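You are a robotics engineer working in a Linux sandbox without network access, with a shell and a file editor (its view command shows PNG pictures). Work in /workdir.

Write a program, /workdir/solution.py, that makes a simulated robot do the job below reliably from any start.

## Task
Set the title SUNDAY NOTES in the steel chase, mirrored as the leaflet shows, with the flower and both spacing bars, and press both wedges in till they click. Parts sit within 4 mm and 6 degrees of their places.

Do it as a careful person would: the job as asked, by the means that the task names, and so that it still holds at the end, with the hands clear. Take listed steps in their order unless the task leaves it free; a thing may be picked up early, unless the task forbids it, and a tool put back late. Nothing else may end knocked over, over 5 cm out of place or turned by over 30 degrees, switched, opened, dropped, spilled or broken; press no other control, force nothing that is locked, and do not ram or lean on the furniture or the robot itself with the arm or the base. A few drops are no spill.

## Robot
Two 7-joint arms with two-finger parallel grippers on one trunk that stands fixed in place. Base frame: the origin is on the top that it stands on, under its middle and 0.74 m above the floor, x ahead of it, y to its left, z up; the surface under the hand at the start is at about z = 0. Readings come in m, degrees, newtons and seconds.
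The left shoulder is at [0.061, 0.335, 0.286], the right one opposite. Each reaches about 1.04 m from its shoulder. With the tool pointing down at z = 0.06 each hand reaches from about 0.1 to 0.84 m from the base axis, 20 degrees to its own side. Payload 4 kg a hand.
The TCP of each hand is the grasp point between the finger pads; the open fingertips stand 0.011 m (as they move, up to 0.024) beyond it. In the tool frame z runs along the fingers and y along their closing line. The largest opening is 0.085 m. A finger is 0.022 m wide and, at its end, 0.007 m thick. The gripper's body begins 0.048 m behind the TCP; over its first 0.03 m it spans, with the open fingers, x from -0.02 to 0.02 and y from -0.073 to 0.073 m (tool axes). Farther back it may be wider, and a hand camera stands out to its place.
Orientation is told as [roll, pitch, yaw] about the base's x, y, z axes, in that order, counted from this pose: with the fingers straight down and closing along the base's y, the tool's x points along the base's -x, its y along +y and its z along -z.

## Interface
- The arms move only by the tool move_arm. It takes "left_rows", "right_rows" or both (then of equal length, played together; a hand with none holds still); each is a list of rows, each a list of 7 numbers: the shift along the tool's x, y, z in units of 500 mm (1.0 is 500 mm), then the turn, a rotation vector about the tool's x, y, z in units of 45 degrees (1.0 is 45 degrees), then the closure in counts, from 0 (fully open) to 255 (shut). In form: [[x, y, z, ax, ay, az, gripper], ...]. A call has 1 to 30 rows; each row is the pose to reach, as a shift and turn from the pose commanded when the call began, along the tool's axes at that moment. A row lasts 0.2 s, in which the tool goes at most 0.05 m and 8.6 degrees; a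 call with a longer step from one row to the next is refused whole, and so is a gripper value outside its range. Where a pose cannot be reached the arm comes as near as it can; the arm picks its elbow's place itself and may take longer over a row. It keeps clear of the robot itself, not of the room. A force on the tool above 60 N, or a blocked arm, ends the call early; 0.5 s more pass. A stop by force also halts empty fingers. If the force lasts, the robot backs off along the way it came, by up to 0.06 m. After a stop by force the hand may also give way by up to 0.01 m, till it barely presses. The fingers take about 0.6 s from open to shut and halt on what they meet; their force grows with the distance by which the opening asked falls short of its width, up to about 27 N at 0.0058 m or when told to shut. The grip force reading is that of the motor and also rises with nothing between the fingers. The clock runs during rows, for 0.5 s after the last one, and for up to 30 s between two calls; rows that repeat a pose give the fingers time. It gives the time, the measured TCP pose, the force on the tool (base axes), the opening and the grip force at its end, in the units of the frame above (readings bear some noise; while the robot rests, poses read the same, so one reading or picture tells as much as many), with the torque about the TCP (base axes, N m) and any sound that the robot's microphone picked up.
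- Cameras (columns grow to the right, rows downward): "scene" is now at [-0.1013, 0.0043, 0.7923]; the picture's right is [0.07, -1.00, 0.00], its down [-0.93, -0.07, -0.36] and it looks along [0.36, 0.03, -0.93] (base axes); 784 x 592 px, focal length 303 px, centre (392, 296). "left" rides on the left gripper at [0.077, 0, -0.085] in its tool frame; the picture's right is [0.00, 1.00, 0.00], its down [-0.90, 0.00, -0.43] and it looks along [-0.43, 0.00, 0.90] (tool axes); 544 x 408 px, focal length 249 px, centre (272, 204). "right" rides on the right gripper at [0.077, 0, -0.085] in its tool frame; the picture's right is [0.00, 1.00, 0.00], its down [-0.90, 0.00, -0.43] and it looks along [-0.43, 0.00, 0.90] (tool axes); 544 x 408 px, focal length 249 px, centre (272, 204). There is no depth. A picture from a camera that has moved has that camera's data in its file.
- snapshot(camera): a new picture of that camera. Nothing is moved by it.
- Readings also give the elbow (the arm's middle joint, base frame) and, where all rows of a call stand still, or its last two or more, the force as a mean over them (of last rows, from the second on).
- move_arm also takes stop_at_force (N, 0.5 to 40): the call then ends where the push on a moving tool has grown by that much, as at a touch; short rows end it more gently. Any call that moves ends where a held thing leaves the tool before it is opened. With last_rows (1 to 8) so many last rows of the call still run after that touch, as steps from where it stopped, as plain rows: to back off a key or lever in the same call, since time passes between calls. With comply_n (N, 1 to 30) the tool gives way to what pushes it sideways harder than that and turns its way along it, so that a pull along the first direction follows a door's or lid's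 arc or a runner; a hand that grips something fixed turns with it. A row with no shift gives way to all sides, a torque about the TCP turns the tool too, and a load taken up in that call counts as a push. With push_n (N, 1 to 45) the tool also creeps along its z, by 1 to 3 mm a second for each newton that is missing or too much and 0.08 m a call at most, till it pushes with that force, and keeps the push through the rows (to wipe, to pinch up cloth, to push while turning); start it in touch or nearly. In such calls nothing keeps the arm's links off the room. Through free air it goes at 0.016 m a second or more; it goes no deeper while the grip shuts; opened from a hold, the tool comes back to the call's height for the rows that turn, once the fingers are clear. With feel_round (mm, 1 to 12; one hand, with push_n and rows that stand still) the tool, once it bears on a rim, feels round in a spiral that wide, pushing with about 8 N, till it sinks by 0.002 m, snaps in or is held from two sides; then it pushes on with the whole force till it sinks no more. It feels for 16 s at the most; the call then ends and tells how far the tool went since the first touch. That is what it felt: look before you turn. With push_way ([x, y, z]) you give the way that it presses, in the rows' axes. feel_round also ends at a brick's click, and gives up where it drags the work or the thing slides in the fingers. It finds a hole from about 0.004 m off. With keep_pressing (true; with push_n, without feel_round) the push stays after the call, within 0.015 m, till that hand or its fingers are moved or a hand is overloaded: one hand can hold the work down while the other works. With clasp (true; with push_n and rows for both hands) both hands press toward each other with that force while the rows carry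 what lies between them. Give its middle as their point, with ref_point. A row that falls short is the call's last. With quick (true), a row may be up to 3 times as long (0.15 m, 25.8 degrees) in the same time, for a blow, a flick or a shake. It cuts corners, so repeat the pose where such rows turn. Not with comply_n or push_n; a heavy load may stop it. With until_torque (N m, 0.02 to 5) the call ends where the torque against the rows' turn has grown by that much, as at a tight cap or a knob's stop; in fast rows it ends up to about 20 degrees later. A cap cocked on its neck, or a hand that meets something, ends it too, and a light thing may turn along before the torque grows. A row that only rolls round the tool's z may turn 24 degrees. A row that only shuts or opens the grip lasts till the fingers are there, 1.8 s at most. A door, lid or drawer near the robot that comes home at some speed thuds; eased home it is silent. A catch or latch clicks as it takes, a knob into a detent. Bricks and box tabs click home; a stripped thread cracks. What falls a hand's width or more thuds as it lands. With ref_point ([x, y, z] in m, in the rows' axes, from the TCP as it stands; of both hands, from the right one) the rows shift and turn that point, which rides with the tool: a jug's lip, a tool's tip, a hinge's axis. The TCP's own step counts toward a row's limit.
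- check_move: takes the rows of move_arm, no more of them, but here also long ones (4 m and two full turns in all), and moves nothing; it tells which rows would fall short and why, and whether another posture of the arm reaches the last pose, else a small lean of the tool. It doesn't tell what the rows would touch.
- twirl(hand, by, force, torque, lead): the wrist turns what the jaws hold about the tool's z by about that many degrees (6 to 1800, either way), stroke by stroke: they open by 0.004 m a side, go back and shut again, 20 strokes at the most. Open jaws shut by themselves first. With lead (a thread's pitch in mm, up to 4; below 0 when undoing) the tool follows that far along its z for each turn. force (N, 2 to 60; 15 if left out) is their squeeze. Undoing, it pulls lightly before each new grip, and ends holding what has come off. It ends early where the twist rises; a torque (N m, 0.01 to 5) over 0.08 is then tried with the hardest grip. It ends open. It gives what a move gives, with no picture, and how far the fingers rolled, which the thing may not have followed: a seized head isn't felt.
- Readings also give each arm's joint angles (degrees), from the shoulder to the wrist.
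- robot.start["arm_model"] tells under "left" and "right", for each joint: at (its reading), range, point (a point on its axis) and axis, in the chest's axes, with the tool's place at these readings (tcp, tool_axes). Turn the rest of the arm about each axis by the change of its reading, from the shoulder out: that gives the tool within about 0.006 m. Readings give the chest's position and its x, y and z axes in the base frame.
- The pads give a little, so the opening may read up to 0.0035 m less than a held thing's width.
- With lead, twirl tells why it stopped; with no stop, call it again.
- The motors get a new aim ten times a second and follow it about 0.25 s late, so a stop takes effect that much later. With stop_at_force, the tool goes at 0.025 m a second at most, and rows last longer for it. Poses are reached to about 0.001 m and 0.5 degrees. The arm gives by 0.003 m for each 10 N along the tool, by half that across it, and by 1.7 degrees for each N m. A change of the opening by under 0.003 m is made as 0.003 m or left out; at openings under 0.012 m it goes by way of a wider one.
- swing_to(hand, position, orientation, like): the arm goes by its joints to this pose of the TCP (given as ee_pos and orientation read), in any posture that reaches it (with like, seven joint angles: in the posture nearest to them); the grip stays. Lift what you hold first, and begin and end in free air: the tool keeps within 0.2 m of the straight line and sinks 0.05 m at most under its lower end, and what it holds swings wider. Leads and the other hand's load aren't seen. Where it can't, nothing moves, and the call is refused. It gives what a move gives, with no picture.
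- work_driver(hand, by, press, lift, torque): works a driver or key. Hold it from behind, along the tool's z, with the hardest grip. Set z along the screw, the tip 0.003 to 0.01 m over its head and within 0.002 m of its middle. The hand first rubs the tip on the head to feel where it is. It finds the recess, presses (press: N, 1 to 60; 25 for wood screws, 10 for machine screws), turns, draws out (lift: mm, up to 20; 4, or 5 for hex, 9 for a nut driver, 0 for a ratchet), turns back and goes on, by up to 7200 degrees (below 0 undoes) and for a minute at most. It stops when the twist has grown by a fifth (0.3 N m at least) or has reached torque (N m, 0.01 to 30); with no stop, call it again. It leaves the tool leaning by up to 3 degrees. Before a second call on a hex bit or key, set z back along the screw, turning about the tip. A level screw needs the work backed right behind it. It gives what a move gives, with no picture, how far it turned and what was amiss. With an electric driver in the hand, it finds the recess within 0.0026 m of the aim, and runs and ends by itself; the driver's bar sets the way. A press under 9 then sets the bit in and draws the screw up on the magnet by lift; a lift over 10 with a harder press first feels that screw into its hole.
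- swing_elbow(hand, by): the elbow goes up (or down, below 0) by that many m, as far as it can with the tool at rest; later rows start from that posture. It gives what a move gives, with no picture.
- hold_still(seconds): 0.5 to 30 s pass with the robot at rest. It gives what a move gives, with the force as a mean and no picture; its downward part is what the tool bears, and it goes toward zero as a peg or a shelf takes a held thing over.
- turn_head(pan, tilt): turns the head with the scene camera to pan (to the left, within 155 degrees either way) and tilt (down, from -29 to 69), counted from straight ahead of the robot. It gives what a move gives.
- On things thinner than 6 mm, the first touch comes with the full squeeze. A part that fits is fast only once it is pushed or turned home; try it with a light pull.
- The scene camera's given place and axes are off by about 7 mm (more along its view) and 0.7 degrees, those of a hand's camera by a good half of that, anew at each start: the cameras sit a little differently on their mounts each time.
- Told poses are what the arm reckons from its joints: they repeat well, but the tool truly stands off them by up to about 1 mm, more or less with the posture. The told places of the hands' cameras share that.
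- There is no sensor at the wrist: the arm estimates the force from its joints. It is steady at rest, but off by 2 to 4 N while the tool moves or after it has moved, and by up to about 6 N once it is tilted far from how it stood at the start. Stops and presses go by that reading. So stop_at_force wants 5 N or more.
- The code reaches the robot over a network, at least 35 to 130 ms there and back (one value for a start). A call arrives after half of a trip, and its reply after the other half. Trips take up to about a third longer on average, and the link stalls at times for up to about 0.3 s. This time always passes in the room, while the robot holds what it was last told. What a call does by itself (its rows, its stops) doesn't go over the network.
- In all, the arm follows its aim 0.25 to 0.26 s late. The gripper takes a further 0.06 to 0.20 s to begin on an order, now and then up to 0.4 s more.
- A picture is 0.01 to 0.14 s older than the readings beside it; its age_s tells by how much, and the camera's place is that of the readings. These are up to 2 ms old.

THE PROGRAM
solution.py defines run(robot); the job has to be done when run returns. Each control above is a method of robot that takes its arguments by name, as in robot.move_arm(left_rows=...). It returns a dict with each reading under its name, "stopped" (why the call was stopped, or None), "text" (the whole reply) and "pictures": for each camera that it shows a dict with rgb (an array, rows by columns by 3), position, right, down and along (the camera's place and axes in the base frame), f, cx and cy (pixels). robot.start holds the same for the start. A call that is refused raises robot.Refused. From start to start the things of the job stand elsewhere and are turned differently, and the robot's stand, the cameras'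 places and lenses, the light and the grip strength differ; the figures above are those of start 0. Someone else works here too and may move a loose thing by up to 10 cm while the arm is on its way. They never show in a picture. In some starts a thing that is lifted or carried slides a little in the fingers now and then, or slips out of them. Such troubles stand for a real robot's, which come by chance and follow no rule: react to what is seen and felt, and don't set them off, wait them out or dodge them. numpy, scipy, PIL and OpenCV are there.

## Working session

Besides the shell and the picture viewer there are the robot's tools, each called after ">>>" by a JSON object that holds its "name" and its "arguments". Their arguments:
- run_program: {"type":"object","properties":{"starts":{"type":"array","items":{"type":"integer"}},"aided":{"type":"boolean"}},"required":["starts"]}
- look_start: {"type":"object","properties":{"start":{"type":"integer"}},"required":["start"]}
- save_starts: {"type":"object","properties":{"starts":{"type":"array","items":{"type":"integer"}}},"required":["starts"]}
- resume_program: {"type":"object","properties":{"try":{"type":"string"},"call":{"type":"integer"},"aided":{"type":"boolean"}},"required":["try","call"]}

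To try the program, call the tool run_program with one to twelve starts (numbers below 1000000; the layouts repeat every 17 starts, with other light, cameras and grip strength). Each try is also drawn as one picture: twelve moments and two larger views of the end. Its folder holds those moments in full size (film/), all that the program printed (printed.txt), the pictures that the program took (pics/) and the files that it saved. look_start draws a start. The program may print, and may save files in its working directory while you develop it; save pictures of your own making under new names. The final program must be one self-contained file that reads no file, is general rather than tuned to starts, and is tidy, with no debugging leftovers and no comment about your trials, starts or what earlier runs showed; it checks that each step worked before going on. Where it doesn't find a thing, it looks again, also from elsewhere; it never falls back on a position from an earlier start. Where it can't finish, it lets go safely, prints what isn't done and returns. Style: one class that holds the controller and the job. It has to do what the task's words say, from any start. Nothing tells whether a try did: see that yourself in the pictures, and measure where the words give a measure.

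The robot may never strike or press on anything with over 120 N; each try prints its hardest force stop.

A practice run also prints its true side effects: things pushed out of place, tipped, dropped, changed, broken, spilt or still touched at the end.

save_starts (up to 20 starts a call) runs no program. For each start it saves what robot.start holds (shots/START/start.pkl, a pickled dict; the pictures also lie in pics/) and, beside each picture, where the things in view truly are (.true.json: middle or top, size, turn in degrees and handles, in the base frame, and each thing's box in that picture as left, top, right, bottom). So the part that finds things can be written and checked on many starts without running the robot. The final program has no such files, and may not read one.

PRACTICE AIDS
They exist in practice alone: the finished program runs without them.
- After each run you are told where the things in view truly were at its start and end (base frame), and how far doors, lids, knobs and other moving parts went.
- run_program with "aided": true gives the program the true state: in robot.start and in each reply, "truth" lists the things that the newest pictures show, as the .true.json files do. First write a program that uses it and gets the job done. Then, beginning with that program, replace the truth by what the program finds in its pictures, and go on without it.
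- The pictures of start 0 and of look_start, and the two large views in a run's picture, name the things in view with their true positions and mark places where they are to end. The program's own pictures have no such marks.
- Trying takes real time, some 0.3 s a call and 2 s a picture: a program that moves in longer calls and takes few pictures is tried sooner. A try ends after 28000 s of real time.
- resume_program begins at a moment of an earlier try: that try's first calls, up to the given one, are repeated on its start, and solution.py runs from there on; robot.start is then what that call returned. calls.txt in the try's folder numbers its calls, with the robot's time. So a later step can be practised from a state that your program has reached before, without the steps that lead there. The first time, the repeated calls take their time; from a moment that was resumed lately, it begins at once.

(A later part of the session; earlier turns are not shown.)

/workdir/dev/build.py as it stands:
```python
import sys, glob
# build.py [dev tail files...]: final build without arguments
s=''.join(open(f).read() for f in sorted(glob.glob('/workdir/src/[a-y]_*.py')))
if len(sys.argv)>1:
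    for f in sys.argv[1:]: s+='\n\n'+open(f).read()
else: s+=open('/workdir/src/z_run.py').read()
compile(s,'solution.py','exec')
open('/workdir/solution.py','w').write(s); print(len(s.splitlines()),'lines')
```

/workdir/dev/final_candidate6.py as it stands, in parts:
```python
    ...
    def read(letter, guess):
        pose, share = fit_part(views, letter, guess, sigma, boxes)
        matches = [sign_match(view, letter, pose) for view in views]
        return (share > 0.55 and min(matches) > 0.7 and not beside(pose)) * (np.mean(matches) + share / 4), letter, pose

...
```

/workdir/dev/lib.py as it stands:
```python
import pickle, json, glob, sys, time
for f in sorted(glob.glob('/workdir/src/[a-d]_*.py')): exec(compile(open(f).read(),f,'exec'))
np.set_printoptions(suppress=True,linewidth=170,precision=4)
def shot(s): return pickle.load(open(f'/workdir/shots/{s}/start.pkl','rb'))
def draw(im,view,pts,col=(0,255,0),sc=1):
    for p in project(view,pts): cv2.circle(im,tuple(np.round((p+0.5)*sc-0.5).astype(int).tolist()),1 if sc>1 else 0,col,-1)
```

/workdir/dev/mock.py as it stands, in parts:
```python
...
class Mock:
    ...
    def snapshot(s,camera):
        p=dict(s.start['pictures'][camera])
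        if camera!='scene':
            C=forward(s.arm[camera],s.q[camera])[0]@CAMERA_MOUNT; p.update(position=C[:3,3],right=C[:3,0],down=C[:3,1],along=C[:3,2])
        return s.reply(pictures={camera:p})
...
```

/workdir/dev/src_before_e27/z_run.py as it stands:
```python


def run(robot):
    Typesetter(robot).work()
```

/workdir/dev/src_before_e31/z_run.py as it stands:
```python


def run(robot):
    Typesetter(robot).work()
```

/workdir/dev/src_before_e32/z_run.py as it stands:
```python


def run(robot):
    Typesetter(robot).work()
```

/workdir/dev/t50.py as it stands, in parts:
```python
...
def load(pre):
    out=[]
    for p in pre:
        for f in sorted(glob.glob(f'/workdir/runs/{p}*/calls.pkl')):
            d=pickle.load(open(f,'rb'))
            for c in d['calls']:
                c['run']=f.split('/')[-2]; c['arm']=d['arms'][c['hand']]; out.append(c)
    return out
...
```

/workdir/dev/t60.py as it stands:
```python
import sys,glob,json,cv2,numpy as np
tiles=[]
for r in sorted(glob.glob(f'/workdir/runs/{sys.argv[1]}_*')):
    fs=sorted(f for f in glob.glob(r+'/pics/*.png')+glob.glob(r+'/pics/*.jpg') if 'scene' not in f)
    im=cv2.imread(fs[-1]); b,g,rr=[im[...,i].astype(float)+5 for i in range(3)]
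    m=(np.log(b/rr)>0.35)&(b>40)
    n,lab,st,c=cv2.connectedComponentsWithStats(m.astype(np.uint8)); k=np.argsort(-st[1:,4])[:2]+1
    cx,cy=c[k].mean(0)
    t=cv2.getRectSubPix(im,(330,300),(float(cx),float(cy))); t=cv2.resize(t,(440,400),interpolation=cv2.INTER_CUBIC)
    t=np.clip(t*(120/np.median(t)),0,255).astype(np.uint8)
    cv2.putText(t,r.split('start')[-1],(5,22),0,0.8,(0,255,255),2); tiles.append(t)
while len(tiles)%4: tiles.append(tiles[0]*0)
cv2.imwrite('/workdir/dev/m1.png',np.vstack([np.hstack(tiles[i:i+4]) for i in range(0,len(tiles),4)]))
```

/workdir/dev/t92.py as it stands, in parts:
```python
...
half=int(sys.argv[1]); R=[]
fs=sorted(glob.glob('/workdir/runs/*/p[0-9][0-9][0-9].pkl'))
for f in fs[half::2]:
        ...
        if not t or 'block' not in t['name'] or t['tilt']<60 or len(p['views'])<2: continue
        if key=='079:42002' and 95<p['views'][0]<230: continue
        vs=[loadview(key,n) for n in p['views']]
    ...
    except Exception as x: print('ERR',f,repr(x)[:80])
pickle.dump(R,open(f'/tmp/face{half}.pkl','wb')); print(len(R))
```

View /workdir/dev/m1.png

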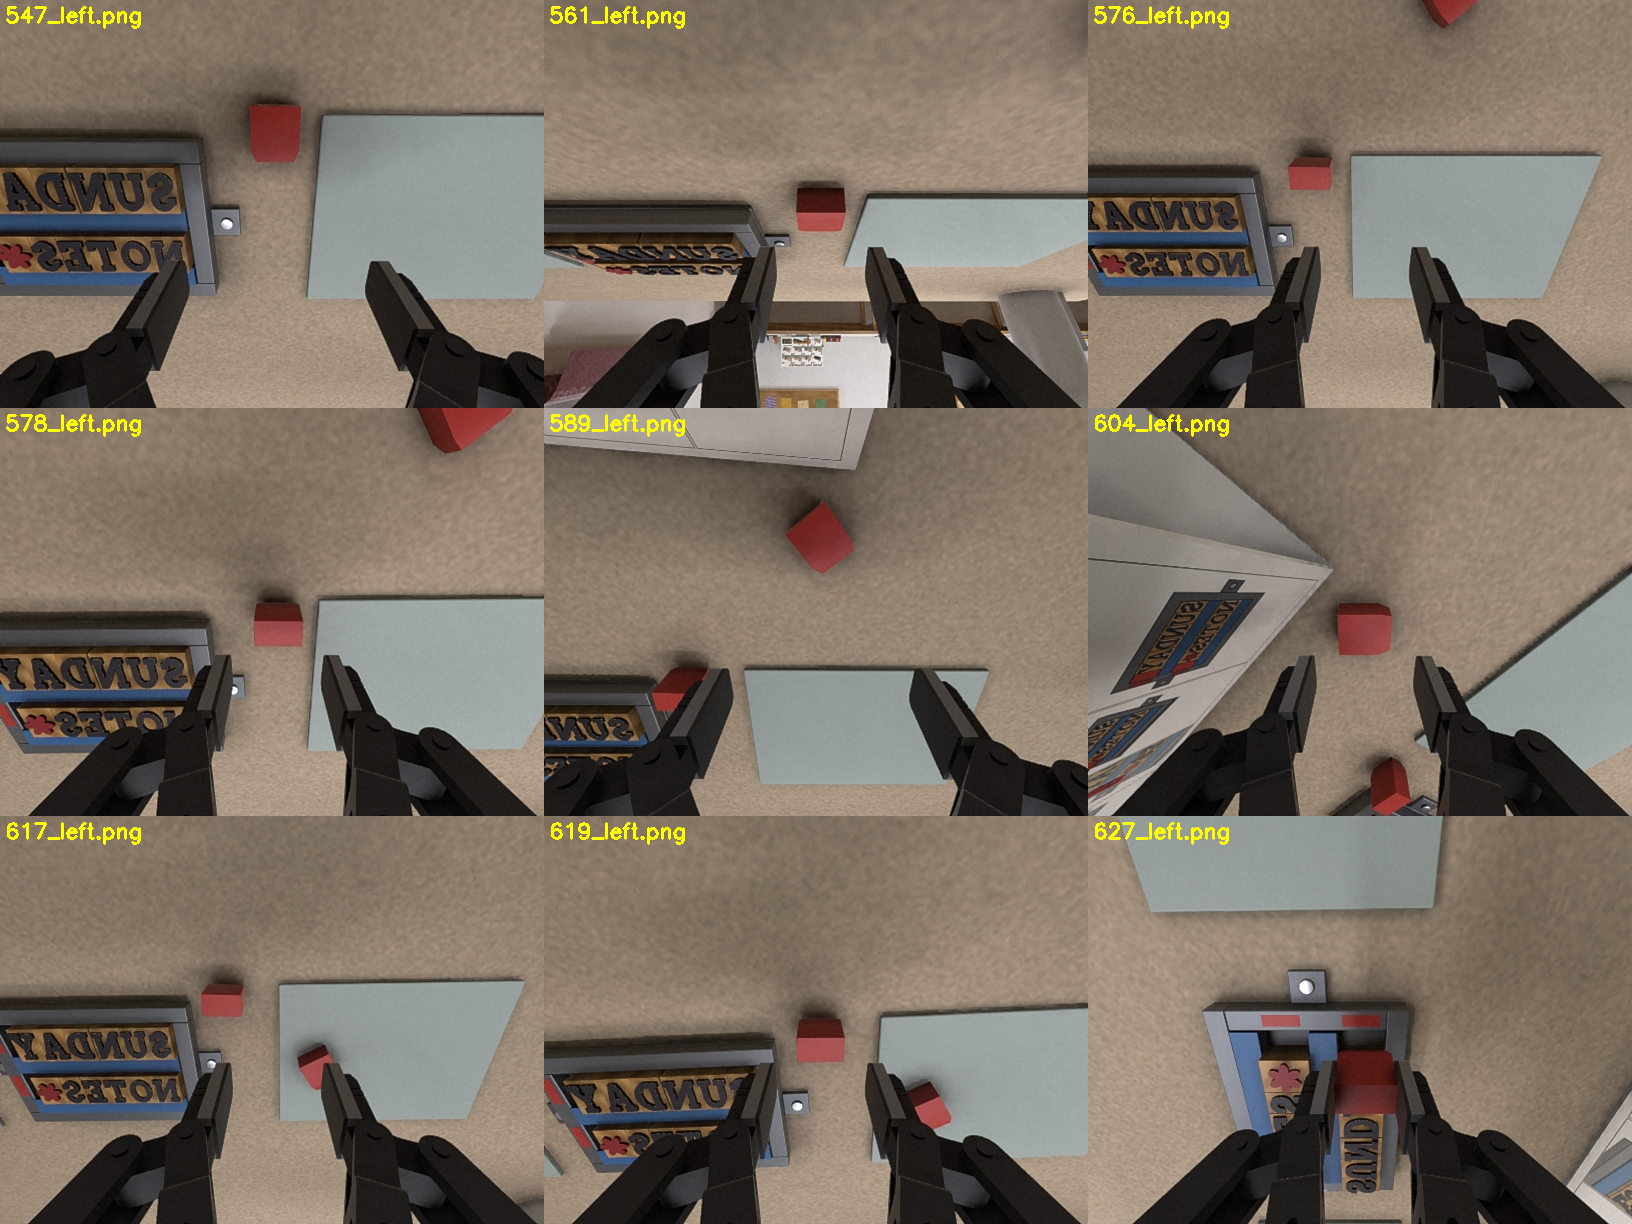

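```bash
cd /workdir && cat > solution.py <<'EOF'
def run(robot):
    s = robot.start
    print(s.get('text'))
    r = robot.snapshot(camera='left')
    print([t for t in r.get('truth', []) if 'wedge' in t['name']])
    r = robot.snapshot(camera='scene')
    print([t for t in r.get('truth', []) if 'wedge' in t['name']])
EOF
```

```text
(no output)
```

>>> {"name": "resume_program", "arguments": {"try": "080_start50002", "call": 535, "aided": true}}

```text
start 50002: the program ran to its end; ended at 754 s after 2 calls; force stops 1, the hardest at 60 N; side effects: none; picture: runs/081_start50002/film.png
truly, at the start (base frame, m): letter s block middle [0.304, -0.089, 0.012], turned -135.0 degrees; letter u block middle [0.911, -0.065, 0.012], turned 60.0 degrees; letter n block middle [0.578, 0.047, 0.016], turned 98.0 degrees; letter d block middle [0.709, 0.169, 0.012], turned -137.0 degrees; letter a block middle [0.646, 0.162, 0.012], turned 92.0 degrees; letter y block middle [0.503, -0.093, 0.012], turned 108.0 degrees; spacing bar middle [0.907, -0.127, 0.007], turned -174.0 degrees; letter n block middle [0.727, 0.292, 0.012], turned -43.0 degrees; letter o block middle [0.451, -0.08, 0.012], turned -161.0 degrees; letter t block middle [0.436, 0.236, 0.012], turned 148.0 degrees; letter e block middle [0.893, 0.021, 0.017], turned 109.0 degrees; letter s block middle [1.016, 0.064, 0.012], turned 89.0 degrees; flower block middle [0.248, 0.12, 0.017], turned 37.0 degrees; spacing bar middle [0.163, -0.073, 0.007], turned 58.0 degrees; locking wedge middle [0.366, -0.143, 0.009], turned 128.0 degrees; locking wedge middle [0.65, -0.083, 0.009], turned 99.0 degrees
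truly, at the end (base frame, m): letter s block middle [0.532, 0.01, 0.016], turned 180.0 degrees; letter u block middle [0.553, 0.01, 0.016], turned 180.0 degrees; letter n block middle [0.577, 0.01, 0.016], turned 180.0 degrees; letter d block middle [0.601, 0.01, 0.016], turned -180.0 degrees; letter a block middle [0.624, 0.01, 0.016], turned 180.0 degrees; spacing bar middle [0.6, 0.035, 0.011], turned 0.0 degrees; letter n block middle [0.537, 0.06, 0.016], turned 180.0 degrees; letter o block middle [0.56, 0.06, 0.016], turned 180.0 degrees; letter t block middle [0.583, 0.06, 0.016], turned 180.0 degrees; letter e block middle [0.604, 0.06, 0.016], turned 180.0 degrees; letter s block middle [0.624, 0.06, 0.016], turned 180.0 degrees; flower block middle [0.647, 0.06, 0.016], turned 0.0 degrees; spacing bar middle [0.6, 0.086, 0.011], turned 180.0 degrees; locking wedge middle [0.366, -0.143, 0.009], turned 128.0 degrees; locking wedge middle [0.474, -0.028, 0.017], turned 87.0 degrees; type board middle [0.325, 0.045, 0.003], turned 180.0 degrees
time_s: 754.3
left_ee_pos: [0.4584, -0.0221, 0.0584]
left_orientation: [0.2, -0.1, 88.4]
left_force: [3.8, -0.4, -0.4]
left_torque: [0.12, 0.48, -0.12]
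left_grip_width: 0.0
left_gripper_force: 28.0
left_joint angles: [39.0, 45.8, -3.8, 86.6, 3.6, 47.9, 47.4]
left_elbow: [0.2979, 0.144, 0.5788]
right_ee_pos: [0.4021, -0.3292, 0.5183]
right_orientation: [3.0, 0.5, -99.8]
right_force: [1.4, 1.4, 0.3]
right_torque: [-0.12, -0.01, -0.03]
right_grip_width: 0.0848
right_gripper_force: 0.2
right_joint angles: [-3.2, 5.1, -3.7, 62.0, 0.4, 109.9, 79.9]
right_elbow: [0.0958, -0.337, 0.705]
left joints allow a turn about the tool's z of: [170.0, -270.0]
chest position: [0.0, -0.0002, 0.2856]
chest axes: [[1.0, 0.0, 0.0], [0.0, 1.0, 0.0], [0.0, 0.0, 1.0]]
head pan, tilt: [8.6, 58.2]
stops so far: 1, the hardest at 60 N
stopped in row 2 (left hand): the force on the tool passed its limit at 60 N (the readings are from after the stop); the commanded pose is now the measured one
[{'name': 'locking wedge', 'centre': [0.366, -0.143, 0.009], 'size': [0.018, 0.03, 0.034], 'yaw': 128.0, 'tilt': 90, 'foot_top_z': [0.0, 0.018]}, {'name': 'locking wedge', 'centre': [0.474, -0.028, 0.017], 'size': [0.018, 0.03, 0.034], 'yaw': 87.0, 'tilt': 0, 'foot_top_z': [0.0, 0.034]}]
[{'name': 'locking wedge', 'centre': [0.366, -0.143, 0.009], 'size': [0.018, 0.03, 0.034], 'yaw': 128.0, 'tilt': 90, 'foot_top_z': [0.0, 0.018]}, {'name': 'locking wedge', 'centre': [0.474, -0.028, 0.017], 'size': [0.018, 0.03, 0.034], 'yaw': 87.0, 'tilt': 0, 'foot_top_z': [0.0, 0.034]}]
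```

```bash
cd /workdir && cp dev/final_candidate6.py solution.py
```

```text
(no output)
```

```bash
cd /workdir && cmp solution.py dev/final_candidate6.py && python dev/t60.py 080
```

```text
(no output)
```

View /workdir/dev/m1.png

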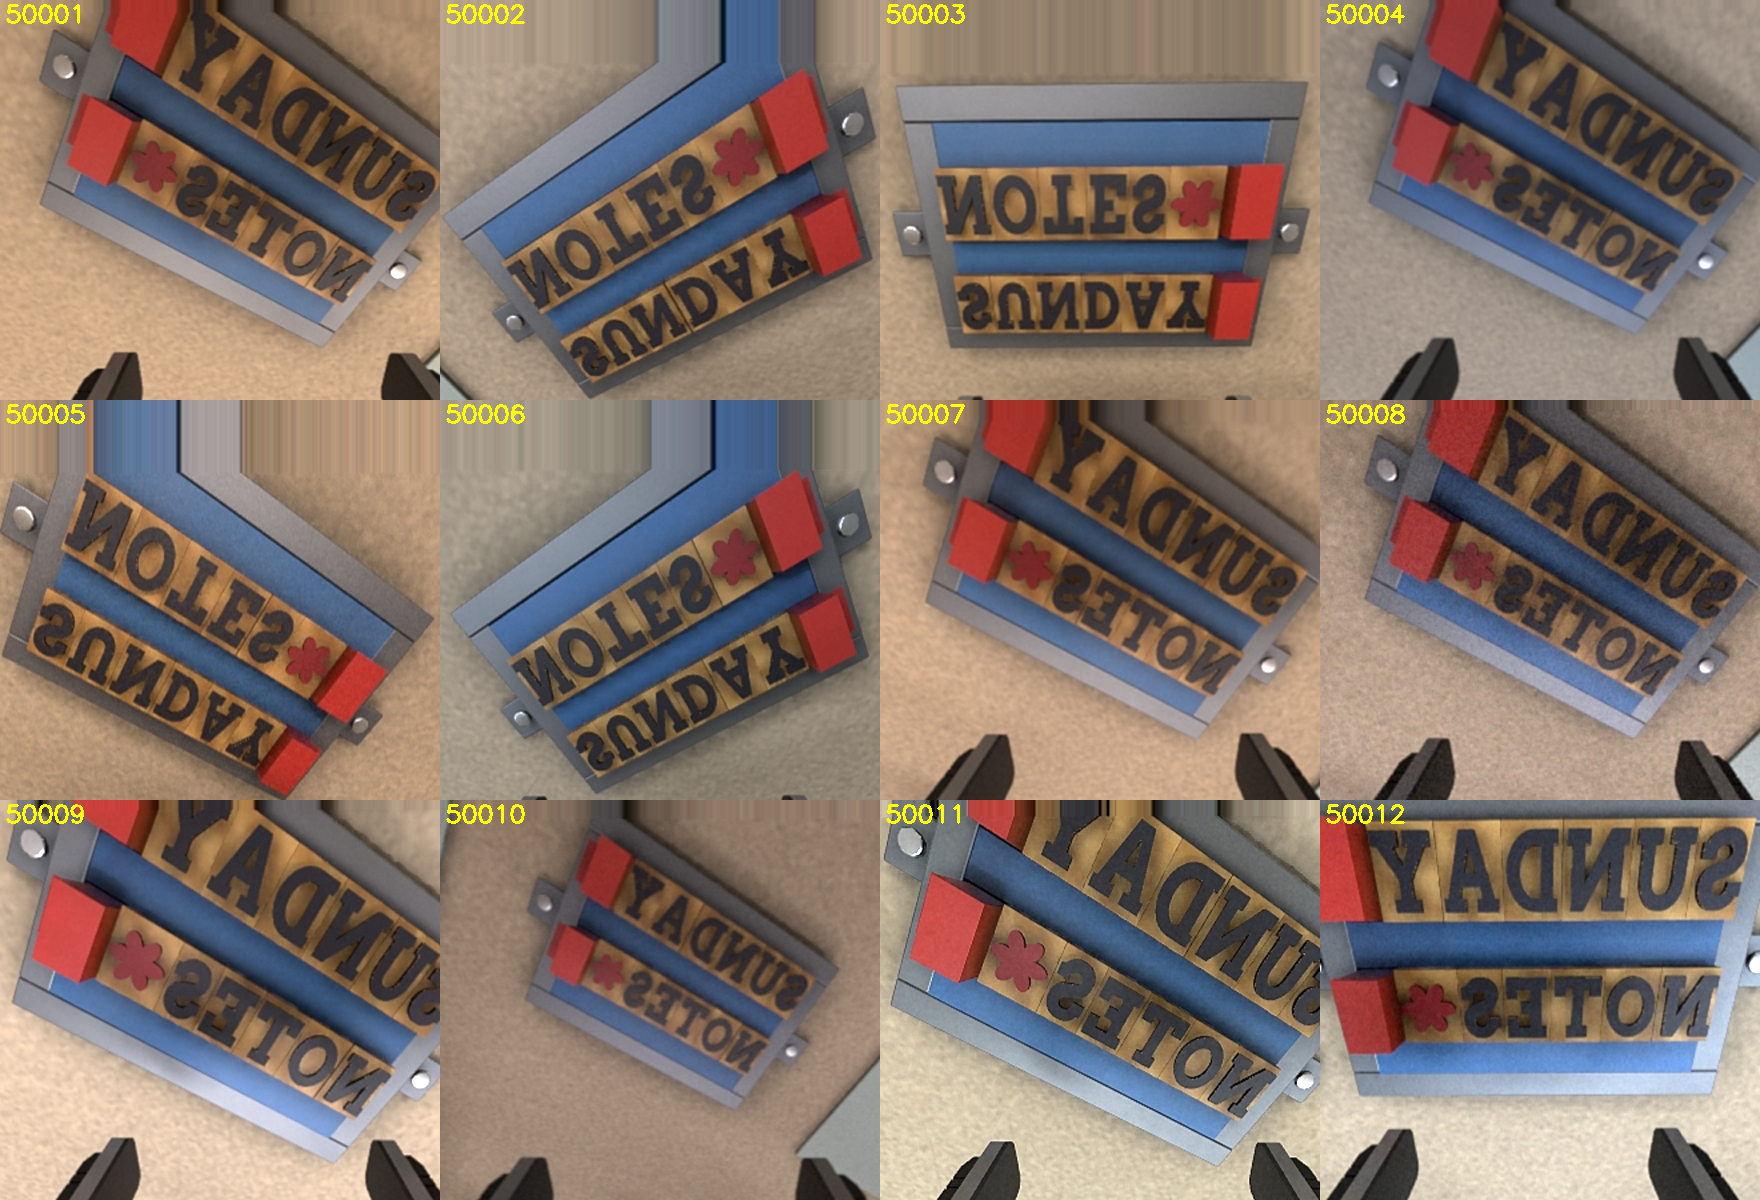

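```bash
cd /workdir && cat dev/drops2.py && python dev/build.py dev/trace.py dev/drops2.py
```

```text
# practice only: lets parts fall right beside other loose parts
RATE=0.45
class Dropper(Dev):
    dropped=None
    def set_part(self,hand):
        if self.dropped is None: self.dropped=[]; self.rng=np.random.default_rng(int(1e4*self.robot.start['pictures']['scene']['rgb'].mean()))
        rng,load=self.rng,self.load[hand]
        if self.seated in self.dropped or rng.random()>RATE or not self.parts: return super().set_part(hand)
        self.dropped.append(self.seated)
        for _ in range(25):
            pool=[p for p in self.parts if p.sure] or self.parts
            t=pool[rng.integers(len(pool))]; a=rng.uniform(0,2*np.pi); r=rng.uniform(0.02,0.032)+0.01*(load.kind=='bar')
            base=(t.pose@shift(x=rng.uniform(-.06,.06)*(t.kind=='bar')))[:3,3]
            tool=turn('z',rng.uniform(-50,50))@self.aim[hand]@turn('y',rng.choice([0,-25,25,40,-40])*(load.kind!='bar'))
            tool[:3,3]+=base+(r*np.cos(a),r*np.sin(a),0)-(tool@load.pose)[:3,3]; tool[2,3]-=0.1
            tool=raised(tool,self.shape(hand),0.036)
            if self.hand_gap(hand,tool,self.shape(hand))>0.003 and len(self.free_postures(hand,tool)) and self.sweep_to(hand,raised(tool,self.shape(hand)),[tool]):
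                self.go(hand,[tool]); self.set_opening(hand,load.width+0.014); self.mishaps-=1
                T=self.robot.snapshot(camera=hand).get('truth') or []; at=(tool@load.pose)[:3,3]
                log(self.t(),'DROP',load.kind,'by',t.kind,[(TN[x['name']],self.rel(shift(*x['centre'])).round().tolist(),round(x['tilt'])) for x in T if x['name'] in TN and norm((x['centre']-at)[:2])<0.07])
                raise RuntimeError('dropped')
        return super().set_part(hand)
    def attempt(self,step,*a):
        global print
        p=print; print=lambda *a,**k: None if 'dropped' in str(a) else __import__('builtins').print(*a,**k)
        return super().attempt(step,*a)
DEV=Dropper
MOST_STEPS=220
2274 lines
```

>>> {"name": "run_program", "arguments": {"starts": [42002,42007,42008,42009,42010,42011], "aided": true}}

```text
start 42002: the program ran to its end; ended at 1725 s after 1163 calls; force stops 0; side effects: none; picture: runs/082_start42002/film.png
truly, at the start (base frame, m): letter s block middle [0.582, -0.215, 0.012], turned 176.0 degrees; letter u block middle [0.405, 0.13, 0.012], turned 110.0 degrees; letter n block middle [0.182, -0.341, 0.012], turned -177.0 degrees; letter d block middle [0.188, 0.056, 0.012], turned 139.0 degrees; letter a block middle [0.453, 0.297, 0.012], turned 167.0 degrees; letter y block middle [0.133, -0.221, 0.012], turned 165.0 degrees; spacing bar middle [0.317, 0.495, 0.007], turned -59.0 degrees; letter n block middle [0.273, 0.255, 0.017], turned 66.0 degrees; letter o block middle [0.302, -0.402, 0.012], turned -174.0 degrees; letter t block middle [0.194, -0.039, 0.012], turned -37.0 degrees; letter e block middle [0.316, 0.105, 0.016], turned 131.0 degrees; letter s block middle [0.46, 0.196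, 0.012], turned -153.0 degrees; flower block middle [0.381, -0.178, 0.017], turned 136.0 degrees; spacing bar middle [0.423, -0.024, 0.007], turned 123.0 degrees; locking wedge middle [0.485, 0.086, 0.009], turned -171.0 degrees; locking wedge middle [0.349, 0.195, 0.009], turned -176.0 degrees
truly, at the end (base frame, m): letter s block middle [0.34, -0.018, 0.016], turned -90.0 degrees; letter u block middle [0.34, 0.003, 0.016], turned -90.0 degrees; letter n block middle [0.34, 0.027, 0.016], turned -90.0 degrees; letter d block middle [0.34, 0.051, 0.016], turned -90.0 degrees; letter a block middle [0.34, 0.073, 0.016], turned -90.0 degrees; letter y block middle [0.34, 0.096, 0.016], turned -90.0 degrees; spacing bar middle [0.264, 0.05, 0.011], turned -90.0 degrees; letter n block middle [0.29, -0.015, 0.016], turned -90.0 degrees; letter o block middle [0.29, 0.009, 0.016], turned 90.0 degrees; letter t block middle [0.29, 0.032, 0.016], turned -90.0 degrees; letter e block middle [0.29, 0.053, 0.016], turned -90.0 degrees; letter s block middle [0.29, 0.073, 0.016], turned -90.0 degrees; flower block middle [0.289, 0.095, 0.016], turned -90.0 degrees; spacing bar middle [0.315, 0.05, 0.011], turned 90.0 degrees; locking wedge middle [0.339, 0.118, 0.021], turned -90.0 degrees; locking wedge middle [0.289, 0.118, 0.021], turned -90.0 degrees
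Trouble: stopped in row 14 (left hand): the held thing left the tool; the commanded pose is now the measured one
Trouble: stopped in row 9 (left hand): the held thing left the tool; the commanded pose is now the measured one
The title is set, and both wedges have clicked.
truth of 16 worst mm/yaw/tilt [1.7 0.  0. ] clicks 2
seated 16 time 1725 pictures 227 cpu 381

start 42007: the program ran to its end; ended at 1525 s after 991 calls; force stops 0; side effects: none; picture: runs/082_start42007/film.png
truly, at the start (base frame, m): letter s block middle [0.333, -0.353, 0.009], turned 76.0 degrees; letter u block middle [0.505, 0.194, 0.012], turned -69.0 degrees; letter n block middle [0.365, -0.081, 0.012], turned -123.0 degrees; letter d block middle [0.448, 0.206, 0.012], turned 96.0 degrees; letter a block middle [0.17, 0.143, 0.012], turned -103.0 degrees; letter y block middle [0.49, -0.057, 0.012], turned -158.0 degrees; spacing bar middle [0.291, 0.188, 0.007], turned -163.0 degrees; letter n block middle [0.512, 0.429, 0.012], turned 119.0 degrees; letter o block middle [0.115, -0.162, 0.012], turned 104.0 degrees; letter t block middle [0.336, -0.196, 0.017], turned 7.0 degrees; letter e block middle [0.468, 0.356, 0.012], turned 88.0 degrees; letter s block middle [0.331, 0.351, 0.017], turned -56.0 degrees; flower block middle [0.256, -0.306, 0.017], turned 19.0 degrees; spacing bar middle [0.474, -0.215, 0.007], turned 132.0 degrees; locking wedge middle [0.188, 0.016, 0.009], turned -130.0 degrees; locking wedge middle [0.517, 0.294, 0.009], turned 154.0 degrees
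truly, at the end (base frame, m): letter s block middle [0.29, 0.073, 0.016], turned -90.0 degrees; letter u block middle [0.34, 0.003, 0.016], turned -90.0 degrees; letter n block middle [0.289, -0.014, 0.016], turned -90.0 degrees; letter d block middle [0.34, 0.051, 0.016], turned -90.0 degrees; letter a block middle [0.34, 0.073, 0.016], turned -90.0 degrees; letter y block middle [0.34, 0.097, 0.016], turned -90.0 degrees; spacing bar middle [0.264, 0.05, 0.011], turned -90.0 degrees; letter n block middle [0.34, 0.028, 0.016], turned -90.0 degrees; letter o block middle [0.289, 0.01, 0.016], turned -90.0 degrees; letter t block middle [0.29, 0.032, 0.016], turned -90.0 degrees; letter e block middle [0.29, 0.054, 0.016], turned -90.0 degrees; letter s block middle [0.34, -0.017, 0.016], turned -90.0 degrees; flower block middle [0.289, 0.095, 0.016], turned 90.0 degrees; spacing bar middle [0.315, 0.05, 0.011], turned 90.0 degrees; locking wedge middle [0.289, 0.118, 0.021], turned -90.0 degrees; locking wedge middle [0.339, 0.118, 0.021], turned 90.0 degrees
Trouble: stopped in row 8 (left hand): the held thing left the tool; the commanded pose is now the measured one
The title is set, and both wedges have clicked.
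truth of 16 worst mm/yaw/tilt [1.6 0.3 0. ] clicks 2
seated 16 time 1525 pictures 187 cpu 335

start 42008: the program ran to its end; ended at 1303 s after 860 calls; force stops 0; side effects: none; picture: runs/082_start42008/film.png
truly, at the start (base frame, m): letter s block middle [0.264, -0.196, 0.012], turned 20.0 degrees; letter u block middle [0.225, 0.17, 0.012], turned -74.0 degrees; letter n block middle [0.144, -0.181, 0.012], turned -118.0 degrees; letter d block middle [0.534, 0.401, 0.012], turned 100.0 degrees; letter a block middle [0.398, 0.183, 0.012], turned 122.0 degrees; letter y block middle [0.274, -0.288, 0.012], turned -33.0 degrees; spacing bar middle [0.462, 0.304, 0.007], turned -133.0 degrees; letter n block middle [0.149, 0.01, 0.012], turned 65.0 degrees; letter o block middle [0.312, -0.077, 0.014], turned 30.0 degrees; letter t block middle [0.436, 0.067, 0.012], turned 9.0 degrees; letter e block middle [0.325, 0.446, 0.014], turned -144.0 degrees; letter s block middle [0.152, 0.244, 0.012], turned -128.0 degrees; flower block middle [0.309, -0.353, 0.012], turned -7.0 degrees; spacing bar middle [0.45, -0.049, 0.007], turned 128.0 degrees; locking wedge middle [0.41, 0.126, 0.009], turned -76.0 degrees; locking wedge middle [0.488, 0.145, 0.009], turned 40.0 degrees
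truly, at the end (base frame, m): letter s block middle [0.29, 0.072, 0.016], turned -90.0 degrees; letter u block middle [0.34, 0.003, 0.016], turned -90.0 degrees; letter n block middle [0.34, 0.027, 0.016], turned -90.0 degrees; letter d block middle [0.34, 0.05, 0.016], turned -90.0 degrees; letter a block middle [0.34, 0.073, 0.016], turned -90.0 degrees; letter y block middle [0.34, 0.097, 0.016], turned -90.0 degrees; spacing bar middle [0.315, 0.05, 0.011], turned -90.0 degrees; letter n block middle [0.289, -0.015, 0.016], turned -90.0 degrees; letter o block middle [0.289, 0.009, 0.016], turned 90.0 degrees; letter t block middle [0.289, 0.032, 0.016], turned -90.0 degrees; letter e block middle [0.29, 0.053, 0.016], turned -90.0 degrees; letter s block middle [0.34, -0.018, 0.016], turned -90.0 degrees; flower block middle [0.29, 0.095, 0.016], turned -90.0 degrees; spacing bar middle [0.264, 0.05, 0.011], turned 90.0 degrees; locking wedge middle [0.339, 0.118, 0.021], turned -90.0 degrees; locking wedge middle [0.289, 0.118, 0.021], turned 90.0 degrees
The title is set, and both wedges have clicked.
truth of 16 worst mm/yaw/tilt [  1.8   0.1 180. ] clicks 2
seated 16 time 1303 pictures 167 cpu 276

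start 42009: the program ran to its end; ended at 1574 s after 1013 calls; force stops 0; side effects: none; picture: runs/082_start42009/film.png
truly, at the start (base frame, m): letter s block middle [0.214, 0.122, 0.017], turned -32.0 degrees; letter n block middle [0.33, -0.041, 0.017], turned -145.0 degrees; letter d block middle [0.237, 0.453, 0.015], turned -126.0 degrees; letter a block middle [0.36, 0.558, 0.017], turned -109.0 degrees; letter y block middle [0.066, 0.134, 0.012], turned -114.0 degrees; spacing bar middle [0.016, 0.625, 0.007], turned -102.0 degrees; letter n block middle [0.431, 0.582, 0.012], turned -97.0 degrees; letter o block middle [0.185, -0.021, 0.017], turned 96.0 degrees; letter t block middle [0.321, 0.14, 0.015], turned 167.0 degrees; letter e block middle [0.44, 0.36, 0.012], turned -94.0 degrees; flower block middle [0.275, -0.176, 0.012], turned 25.0 degrees; spacing bar middle [0.392, 0.077, 0.007], turned -102.0 degrees; locking wedge middle [0.38, 0.264, 0.009], turned 47.0 degrees; locking wedge middle [0.108, 0.224, 0.009], turned 127.0 degrees; leaflet middle [0.592, 0.358, 0.133], turned -93.0 degrees; type board middle [0.289, 0.559, 0.003], turned -98.0 degrees
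truly, at the end (base frame, m): letter s block middle [0.29, 0.232, 0.016], turned -90.0 degrees; letter u block middle [0.29, 0.254, 0.016], turned -90.0 degrees; letter n block middle [0.239, 0.236, 0.016], turned -90.0 degrees; letter d block middle [0.289, 0.301, 0.016], turned -90.0 degrees; letter a block middle [0.289, 0.324, 0.016], turned -90.0 degrees; letter y block middle [0.289, 0.347, 0.016], turned -90.0 degrees; spacing bar middle [0.214, 0.3, 0.011], turned -90.0 degrees; letter n block middle [0.289, 0.278, 0.016], turned -90.0 degrees; letter o block middle [0.239, 0.26, 0.016], turned 90.0 degrees; letter t block middle [0.239, 0.282, 0.016], turned -90.0 degrees; letter e block middle [0.239, 0.304, 0.016], turned -90.0 degrees; letter s block middle [0.239, 0.323, 0.016], turned -90.0 degrees; flower block middle [0.239, 0.346, 0.016], turned -90.0 degrees; spacing bar middle [0.264, 0.3, 0.011], turned -90.0 degrees; locking wedge middle [0.289, 0.368, 0.021], turned 90.0 degrees; locking wedge middle [0.239, 0.368, 0.021], turned -90.0 degrees
Trouble: the bar is not in the right hand
The title is set, and both wedges have clicked.
truth of 16 worst mm/yaw/tilt [  1.5   0.1 180. ] clicks 2
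seated 16 time 1574 pictures 193 cpu 324

start 42010: the program ran to its end; ended at 1151 s after 761 calls; force stops 0; side effects: none; picture: runs/082_start42010/film.png
truly, at the start (base frame, m): letter s block middle [0.5, -0.325, 0.012], turned -124.0 degrees; letter u block middle [0.168, 0.219, 0.015], turned 79.0 degrees; letter d block middle [0.171, 0.114, 0.012], turned -81.0 degrees; letter a block middle [0.341, 0.07, 0.012], turned 69.0 degrees; letter y block middle [0.289, -0.232, 0.017], turned -58.0 degrees; spacing bar middle [0.454, 0.316, 0.007], turned 61.0 degrees; letter n block middle [0.459, -0.005, 0.012], turned -130.0 degrees; letter o block middle [0.464, -0.445, 0.012], turned -134.0 degrees; letter t block middle [0.327, -0.009, 0.016], turned -25.0 degrees; letter e block middle [0.416, 0.054, 0.012], turned 50.0 degrees; letter s block middle [0.494, 0.189, 0.012], turned 41.0 degrees; flower block middle [0.394, -0.401, 0.015], turned 99.0 degrees; spacing bar middle [0.459, -0.142, 0.007], turned -58.0 degrees; locking wedge middle [0.442, 0.115, 0.009], turned 79.0 degrees; locking wedge middle [0.198, -0.211, 0.009], turned -103.0 degrees; type board middle [0.305, -0.325, 0.003], turned -90.0 degrees
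truly, at the end (base frame, m): letter s block middle [0.29, -0.028, 0.016], turned -90.0 degrees; letter u block middle [0.34, -0.097, 0.016], turned -90.0 degrees; letter n block middle [0.29, -0.115, 0.016], turned -90.0 degrees; letter d block middle [0.34, -0.05, 0.016], turned -90.0 degrees; letter a block middle [0.34, -0.027, 0.016], turned -90.0 degrees; letter y block middle [0.34, -0.004, 0.016], turned -90.0 degrees; spacing bar middle [0.264, -0.05, 0.011], turned -90.0 degrees; letter n block middle [0.34, -0.073, 0.016], turned -90.0 degrees; letter o block middle [0.29, -0.091, 0.016], turned -90.0 degrees; letter t block middle [0.29, -0.068, 0.016], turned -90.0 degrees; letter e block middle [0.29, -0.047, 0.016], turned -90.0 degrees; letter s block middle [0.34, -0.118, 0.016], turned -90.0 degrees; flower block middle [0.29, -0.005, 0.016], turned 90.0 degrees; spacing bar middle [0.315, -0.05, 0.011], turned -90.0 degrees; locking wedge middle [0.339, 0.018, 0.021], turned 90.0 degrees; locking wedge middle [0.289, 0.018, 0.021], turned 90.0 degrees
Trouble: stopped in row 4 (right hand): the held thing left the tool; the commanded pose is now the measured one
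The title is set, and both wedges have clicked.
truth of 16 worst mm/yaw/tilt [1.7 0.4 0. ] clicks 2
seated 16 time 1151 pictures 146 cpu 210

start 42011: the program ran to its end; ended at 8530 s after 5460 calls; force stops 0; side effects: none; picture: runs/082_start42011/film.png
truly, at the start (base frame, m): letter s block middle [0.04, 0.109, 0.012], turned 32.0 degrees; letter u block middle [0.552, -0.065, 0.012], turned -77.0 degrees; letter n block middle [0.204, 0.02, 0.017], turned -73.0 degrees; letter d block middle [0.912, 0.028, 0.014], turned -61.0 degrees; letter a block middle [0.728, -0.07, 0.012], turned -80.0 degrees; letter y block middle [0.186, -0.068, 0.012], turned 46.0 degrees; spacing bar middle [0.658, 0.248, 0.007], turned 170.0 degrees; letter n block middle [0.813, 0.024, 0.017], turned -166.0 degrees; letter o block middle [0.361, -0.12, 0.012], turned 91.0 degrees; letter t block middle [0.545, -0.147, 0.012], turned 17.0 degrees; letter e block middle [0.745, 0.094, 0.017], turned -132.0 degrees; letter s block middle [0.87, -0.111, 0.012], turned -97.0 degrees; flower block middle [0.106, 0.025, 0.015], turned 114.0 degrees; spacing bar middle [0.359, -0.066, 0.007], turned 5.0 degrees; locking wedge middle [0.198, -0.131, 0.009], turned -134.0 degrees; locking wedge middle [0.616, 0.166, 0.009], turned -36.0 degrees
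truly, at the end (base frame, m): letter s block middle [0.522, 0.061, 0.016], turned 180.0 degrees; letter u block middle [0.454, 0.01, 0.016], turned 180.0 degrees; letter n block middle [0.478, 0.01, 0.016], turned 180.0 degrees; letter d block middle [0.501, 0.01, 0.016], turned 180.0 degrees; letter a block middle [0.524, 0.01, 0.016], turned 180.0 degrees; letter y block middle [0.547, 0.01, 0.016], turned 180.0 degrees; spacing bar middle [0.667, 0.269, 0.007], turned 167.0 degrees; letter n block middle [0.435, 0.061, 0.016], turned -180.0 degrees; letter o block middle [0.459, 0.06, 0.016], turned -180.0 degrees; letter t block middle [0.482, 0.06, 0.016], turned -180.0 degrees; letter e block middle [0.503, 0.061, 0.016], turned -180.0 degrees; letter s block middle [0.433, 0.01, 0.016], turned 180.0 degrees; flower block middle [0.354, 0.161, 0.012], turned 119.0 degrees; spacing bar middle [0.5, 0.035, 0.011], turned 180.0 degrees; locking wedge middle [0.198, -0.131, 0.009], turned -133.0 degrees; locking wedge middle [0.617, 0.165, 0.009], turned -39.0 degrees
Not set: flower, spacing bar, wedge, wedge
truth of 12 worst mm/yaw/tilt [2.1 0.5 0. ] clicks 0
seated 12 time 8530 pictures 1167 cpu 3148
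```

```bash
cd /workdir && cp dev/final_candidate6.py solution.py && for d in runs/082_*; do echo "$d drops $(grep -c DROP $d/trace.txt) rolls $(grep -c 'take block.*ROLL' $d/trace.txt) troubles $(grep -c TROUBLE $d/trace.txt)"; done
```

```text
runs/082_start42002 drops 10 rolls 6 troubles 2
runs/082_start42007 drops 8 rolls 8 troubles 1
runs/082_start42008 drops 7 rolls 5 troubles 0
runs/082_start42009 drops 6 rolls 7 troubles 1
runs/082_start42010 drops 5 rolls 3 troubles 1
runs/082_start42011 drops 8 rolls 7 troubles 0
```

```bash
cd /workdir && f=runs/082_start42011/trace.txt; n=$(grep -n DROP $f | tail -1 | cut -d: -f1); sed -n "$((n-3)),$((n+48))p" $f | cut -c1-190; echo ...; tail -n 40 $f | grep -v ' v[0-9]*: ' | cut -c1-160 | tail -14; tail -n +$n $f | awk '{print $2,$3}' | grep -v '^v[0-9]' | sed 's/v[0-9-]*$//' | sort | uniq -c | sort -rn | head -8
```

```text
1242 take * right [210.    0.   16.5] SET lean 0 cost 0.4
1242   v157: wedge wedge bar *
1250   taken True v158 [289.6  45.5  16.3] tilt 0.0 width 32.0
1256 DROP * by wedge [('*', [-51.0, -84.0, 12.0], 180), ('wedge', [-118.0, -120.0, 9.0], 90)]
1262   v159 chase [-0.5  0.9 -0. ] 0.26
1262 inspect v159 12 -> 12 [] worst mm 1.5 yaw 0.8 share 0.88 match 0.70
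1262 examine * [-102.7 -107.2   13.6] 0
1267   v160: wedge wedge bar block
1267 examine block [-53.1 -83.6  16. ] 0
1272   v161: wedge wedge bar block
1281   PUZZLE v161-164 block -> block True [-50.9 -83.9  14.1] [-0.94, -0.0, -0.35] tilt 110 ('true', '*', array([-50.7, -84.4,  11.6]), 180) cpu 6
1299 take block right [-50.9 -83.9  14.1] MOVE lean 20 cost 1.1
1299   v165: wedge wedge bar block
1308   taken True v166 [550.  129.   15.7] tilt 20.0 width 32.0
1314    ! move_arm stopped in row 5 (right hand): the force on the tool changed by as muc 
1317   put aside [  70.  -140.    11.2]
1322   v167 chase [-0.6 -0.4 -0. ] 0.01
1322 inspect v167 12 -> 12 [] worst mm 1.2 yaw 0.9 share 0.89 match 0.73
1322 examine block [  70.6 -139.6   11.3] 0
1326   v168: wedge wedge bar block
1335   PUZZLE v168-171 block -> block True [  76.6 -136.9   13.3] [-0.94, -0.0, -0.35] tilt 111 ('true', '*', array([  76.5, -136.9,   11.7]), 180) cpu 6
1353 take block right [  76.6 -136.9   13.3] MOVE lean 21 cost 0.4
1353   v172: wedge wedge bar block
1360   taken True v173 [422.4 181.7  15.2] tilt 20.9 width 32.5
1366    ! move_arm stopped in row 5 (right hand): the force on the tool changed by as muc 
1368   put aside [ 140.  -105.    11.2]
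1368 examine block [ 140.  -105.    11.2] 0
1372   v174: wedge wedge bar block
1380   PUZZLE v174-177 block -> block True [ 148.4 -107.2   11.9] [0.98, -0.0, -0.21] tilt 102 ('true', '*', array([ 146.7, -106.4,   11.7]), 180) cpu 6
1397 take block right [ 148.4 -107.2   11.9] MOVE lean 12 cost 0.2
1397   v178: wedge wedge bar block
1404   taken True v179 [351.9 151.1  14. ] tilt 14.7 width 32.8
1410    ! move_arm stopped in row 5 (right hand): the force on the tool changed by as muc 
1413   put aside [  70.  -140.    11.2]
1413 examine block [  70.  -140.    11.2] 0
1416   v180: wedge wedge bar block
1424   PUZZLE v180-183 block -> block True [  75.9 -141.2   10.8] [0.97, 0.0, -0.26] tilt 105 ('true', '*', array([  74.5, -140.9,   11.7]), 180) cpu 6
1441 take block right [  75.9 -141.2   10.8] MOVE lean 15 cost 0.3
1441   v184: wedge wedge bar block
1448   taken True v185 [424.1 185.4  14.1] tilt 12.8 width 32.0
1454    ! move_arm stopped in row 5 (right hand): the force on the tool changed by as muc 
1456   put aside [ 140.  -105.    11.2]
1456 examine block [ 140.  -105.    11.2] 0
1459   v186: wedge wedge bar block
1468   PUZZLE v186-189 block -> block True [ 143.9 -108.3   11.7] [0.97, -0.0, -0.24] tilt 104 ('true', '*', array([ 142.7, -107.4,   11.7]), 180) cpu 6
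1484 take block right [ 143.9 -108.3   11.7] MOVE lean 14 cost 0.2
1484   v190: wedge wedge bar block
1492   taken True v191 [356.  152.3  12.8] tilt 14.3 width 32.0
1498    ! move_arm stopped in row 5 (right hand): the force on the tool changed by as muc 
1500   put aside [ 140.  -105.    11.2]
1500 examine block [ 140.  -105.    11.2] 0
1503   v192: wedge wedge bar block
...
8449   PUZZLE v1157-1159 block -> block True [ 145.5 -108.6   13.4] [-0.96, -0.0, -0.28] tilt 107 ('true', '*', array([ 145.7, -108.4,   11.7]), 180) cpu 5
8464 take block right [ 145.5 -108.6   13.4] MOVE lean 17 cost 0.5
8472   taken True v1161 [353.7 153.   13.3] tilt 15.3 width 32.5
8477    ! move_arm stopped in row 5 (right hand): the force on the tool changed by as muc 
8480   put aside [ 140.  -105.    11.2]
8480 examine block [ 140.  -105.    11.2] 0
8489   PUZZLE v1162-1164 block -> block True [ 143.2 -109.6   14.1] [-0.89, 0.0, -0.45] tilt 117 ('true', '*', array([ 143.7, -110.4,   11.7]), 180) cpu 4
8504 take block right [ 143.2 -109.6   14.1] MOVE lean 27 cost 0.4
8512   taken True v1166 [356.7 153.5  14.6] tilt 28.8 width 32.0
8518    ! move_arm stopped in row 5 (right hand): the force on the tool changed by as muc 
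8520   put aside [ 140.  -105.    11.2]
8524   v1167 chase [0.3 0.5 0.3] 0.05
8524 inspect v1167 12 -> 12 [] worst mm 1.3 yaw 0.8 share 0.86 match 0.71
8530   swing  right 4 s
    180 examine block
    177 taken True
    177 take block
    177 put aside
    177 PUZZLE 
    177 ! move_arm
      3 inspect 
      1 swing right
```

```bash
cd /workdir && sed -e "s#fs=sorted(glob.glob('/workdir/runs/\*/p#fs=sorted(glob.glob('/workdir/runs/082*/p#" -e "s#if key=='079:42002' and 95<p\['views'\]\[0\]<230: continue#if key=='082:42011' and p['views'][0]>200 and p['views'][0]%13: continue#" -e "s#/tmp/face{half}#/tmp/faceb{half}#" dev/t92.py > dev/t95.py && (OMP_NUM_THREADS=1 python dev/t95.py 0 & OMP_NUM_THREADS=1 python dev/t95.py 1; wait) 2>&1 | tail -4; cat > dev/t96.py <<'EOF'
exec(open('/workdir/dev/replay.py').read().split("if __name__")[0])
R=sum((pickle.load(open(f'/tmp/face{h}.pkl','rb')) for h in ('0','1','b0','b1')),[])
def old(c): return c['rows'][:,0].max()+c['pose'][2,2]/50
def new(c):
    ink,e,n=c['rows'].T; w=np.maximum(e,0)
    return (w@ink+0.15*0.05)/(w.sum()+0.05)+c['pose'][2,2]/50
tilt=lambda c: np.sort(np.abs(c['pose'][2,:3]))[1]
def stats(name,f,show=False):
    dn=sd=tl=ch=0; L=[]
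    for r in R:
        j=np.argmax([f(c) for c in r['C']]); j0=np.argmax([new(c) for c in r['C']]); c=r['C'][j]; t=r['truth']['tilt']
        down=t>150; got=c['pose'][2,2]<-0.7
        dn+=down and not got; sd+=(not down) and got; lean=min(abs(t-90),abs(t-180))<4 and tilt(c)>0.12; tl+=lean
        if not down and j!=j0: ch+=1; L.append((r['key'],r['views'][0],r['truth']['name'][:9],t,j0,j,np.round([new(c) for c in r['C']],2),np.round([tilt(c) for c in r['C']],2)))
        if show and lean: print('  lean',r['key'],r['views'][0],r['truth']['name'][:9],t,j,np.round([new(c) for c in r['C']],2),np.round([tilt(c) for c in r['C']],2))
    print(name,'down missed',dn,'side taken for down',sd,'false lean',tl,'side changed',ch)
    if show:
        for l in L: print('  ',*l)
print(len(R),sum(r['truth']['tilt']>150 for r in R))
stats('old',old); stats('new',new)
for k in (0.5,1,2,3): stats('k%.1f'%k,lambda c:new(c)-k*tilt(c))
for k in (2,3,5): stats('dead k%.1f'%k,lambda c:new(c)-k*max(0,tilt(c)-0.1),k==3)
EOF
python dev/t96.py
```

```text
31
36
258 67
old down missed 45 side taken for down 6 false lean 36 side changed 24
new down missed 40 side taken for down 1 false lean 34 side changed 0
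k0.5 down missed 21 side taken for down 5 false lean 33 side changed 6
k1.0 down missed 22 side taken for down 6 false lean 33 side changed 7
k2.0 down missed 23 side taken for down 7 false lean 32 side changed 10
k3.0 down missed 24 side taken for down 7 false lean 31 side changed 11
dead k2.0 down missed 24 side taken for down 3 false lean 32 side changed 4
  lean 024:20 200 letter e  90 3 [0.13 0.01 0.02 0.73] [0.06 0.14 0.06 0.14]
  lean 024:31 132 letter e  90 0 [0.77 0.13 0.76 0.02] [0.14 0.06 0.14 0.05]
  lean 079:42001 45 letter n  90 0 [0.8  0.02 0.02 0.13] [0.21 0.23 0.22 0.23]
  lean 079:42005 170 letter s  90 0 [0.22 0.23 0.1  0.13] [0.21 0.22 0.22 0.22]
  lean 024:22 116 letter e  90 0 [0.78 0.13 0.19 0.02] [0.21 0.16 0.12 0.16]
  lean 034:66 80 letter s  180 0 [0.61 0.13 0.02 0.02] [0.16 0.09 0.16 0.13]
  lean 079:42002 347 letter s  90 0 [0.4  0.02 0.11 0.13] [0.65 0.65 0.68 0.65]
  lean 079:42002 365 letter s  180 0 [0.84 0.13 0.06 0.02] [0.17 0.12 0.17 0.12]
  lean 079:42002 400 flower bl 180 1 [0.14 0.13 0.01 0.02] [0.34 0.26 0.38 0.27]
  lean 079:42004 26 letter n  90 0 [0.64 0.03 0.07 0.13] [0.19 0.22 0.18 0.19]
  lean 079:42005 190 letter s  90 0 [0.87 0.02 0.06 0.04] [0.13 0.07 0.13 0.07]
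  lean 079:42006 62 letter n  90 0 [0.84 0.02 0.2  0.13] [0.14 0.06 0.05 0.07]
  lean 082:42002 155 letter e  90 0 [0.85 0.13 0.02 0.02] [0.13 0.09 0.13 0.1 ]
  lean 082:42011 12 letter s  89 0 [0.82 0.02 0.43 0.13] [0.3  0.23 0.3  0.23]
  lean 082:42011 168 flower bl 180 1 [0.14 0.13 0.01 0.02] [0.34 0.27 0.35 0.27]
  lean 082:42011 180 flower bl 180 3 [0.14 0.02 0.01 0.13] [0.26 0.17 0.26 0.18]
  lean 082:42011 192 flower bl 180 2 [0.14 0.13 0.01 0.02] [0.43 0.35 0.25 0.35]
  lean 082:42011 312 flower bl 180 1 [0.14 0.13 0.01 0.02] [0.42 0.35 0.43 0.36]
  lean 082:42011 442 flower bl 180 1 [0.14 0.13 0.01 0.02] [0.31 0.24 0.31 0.23]
  lean 082:42011 507 flower bl 180 1 [0.14 0.13 0.01 0.02] [0.4  0.34 0.41 0.34]
  lean 082:42011 728 flower bl 180 1 [0.14 0.13 0.01 0.02] [0.4  0.33 0.4  0.32]
  lean 082:42011 806 flower bl 180 1 [0.14 0.13 0.01 0.02] [0.33 0.26 0.29 0.26]
  lean 082:42011 884 flower bl 180 2 [0.14 0.13 0.01 0.02] [0.46 0.4  0.23 0.4 ]
  lean 082:42002 141 letter t  90 0 [0.51 0.02 0.17 0.13] [0.14 0.09 0.02 0.09]
  lean 082:42011 161 flower bl 180 1 [0.14 0.13 0.01 0.02] [0.34 0.27 0.33 0.27]
  lean 082:42011 174 flower bl 180 3 [0.15 0.02 0.01 0.13] [0.23 0.15 0.23 0.15]
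  lean 082:42011 186 flower bl 180 3 [0.15 0.02 0.01 0.13] [0.24 0.17 0.24 0.17]
  lean 082:42011 198 flower bl 180 1 [0.14 0.13 0.01 0.02] [0.41 0.33 0.41 0.33]
  lean 082:42011 234 flower bl 180 1 [0.15 0.13 0.01 0.02] [0.23 0.16 0.23 0.16]
  lean 082:42011 390 flower bl 180 1 [0.14 0.13 0.01 0.02] [0.27 0.19 0.27 0.19]
  lean 082:42011 780 flower bl 180 1 [0.14 0.13 0.01 0.02] [0.43 0.36 0.43 0.37]
  lean 082:42011 923 flower bl 180 1 [0.14 0.13 0.01 0.02] [0.41 0.34 0.41 0.34]
dead k3.0 down missed 24 side taken for down 4 false lean 32 side changed 5
   072:40007 27 letter d  90 0 1 [0.15 0.13 0.02 0.02] [0.12 0.05 0.12 0.05]
   079:42005 170 letter s  90 1 0 [0.22 0.23 0.1  0.13] [0.21 0.22 0.22 0.22]
   041:74 35 letter d  90 0 3 [0.15 0.02 0.02 0.13] [0.12 0.05 0.12 0.05]
   053:193 34 letter d  90 0 3 [0.15 0.02 0.02 0.13] [0.11 0.05 0.11 0.05]
   058:261 27 letter d  90 0 2 [0.15 0.13 0.02 0.02] [0.22 0.16 0.11 0.17]
dead k5.0 down missed 24 side taken for down 4 false lean 32 side changed 6
```

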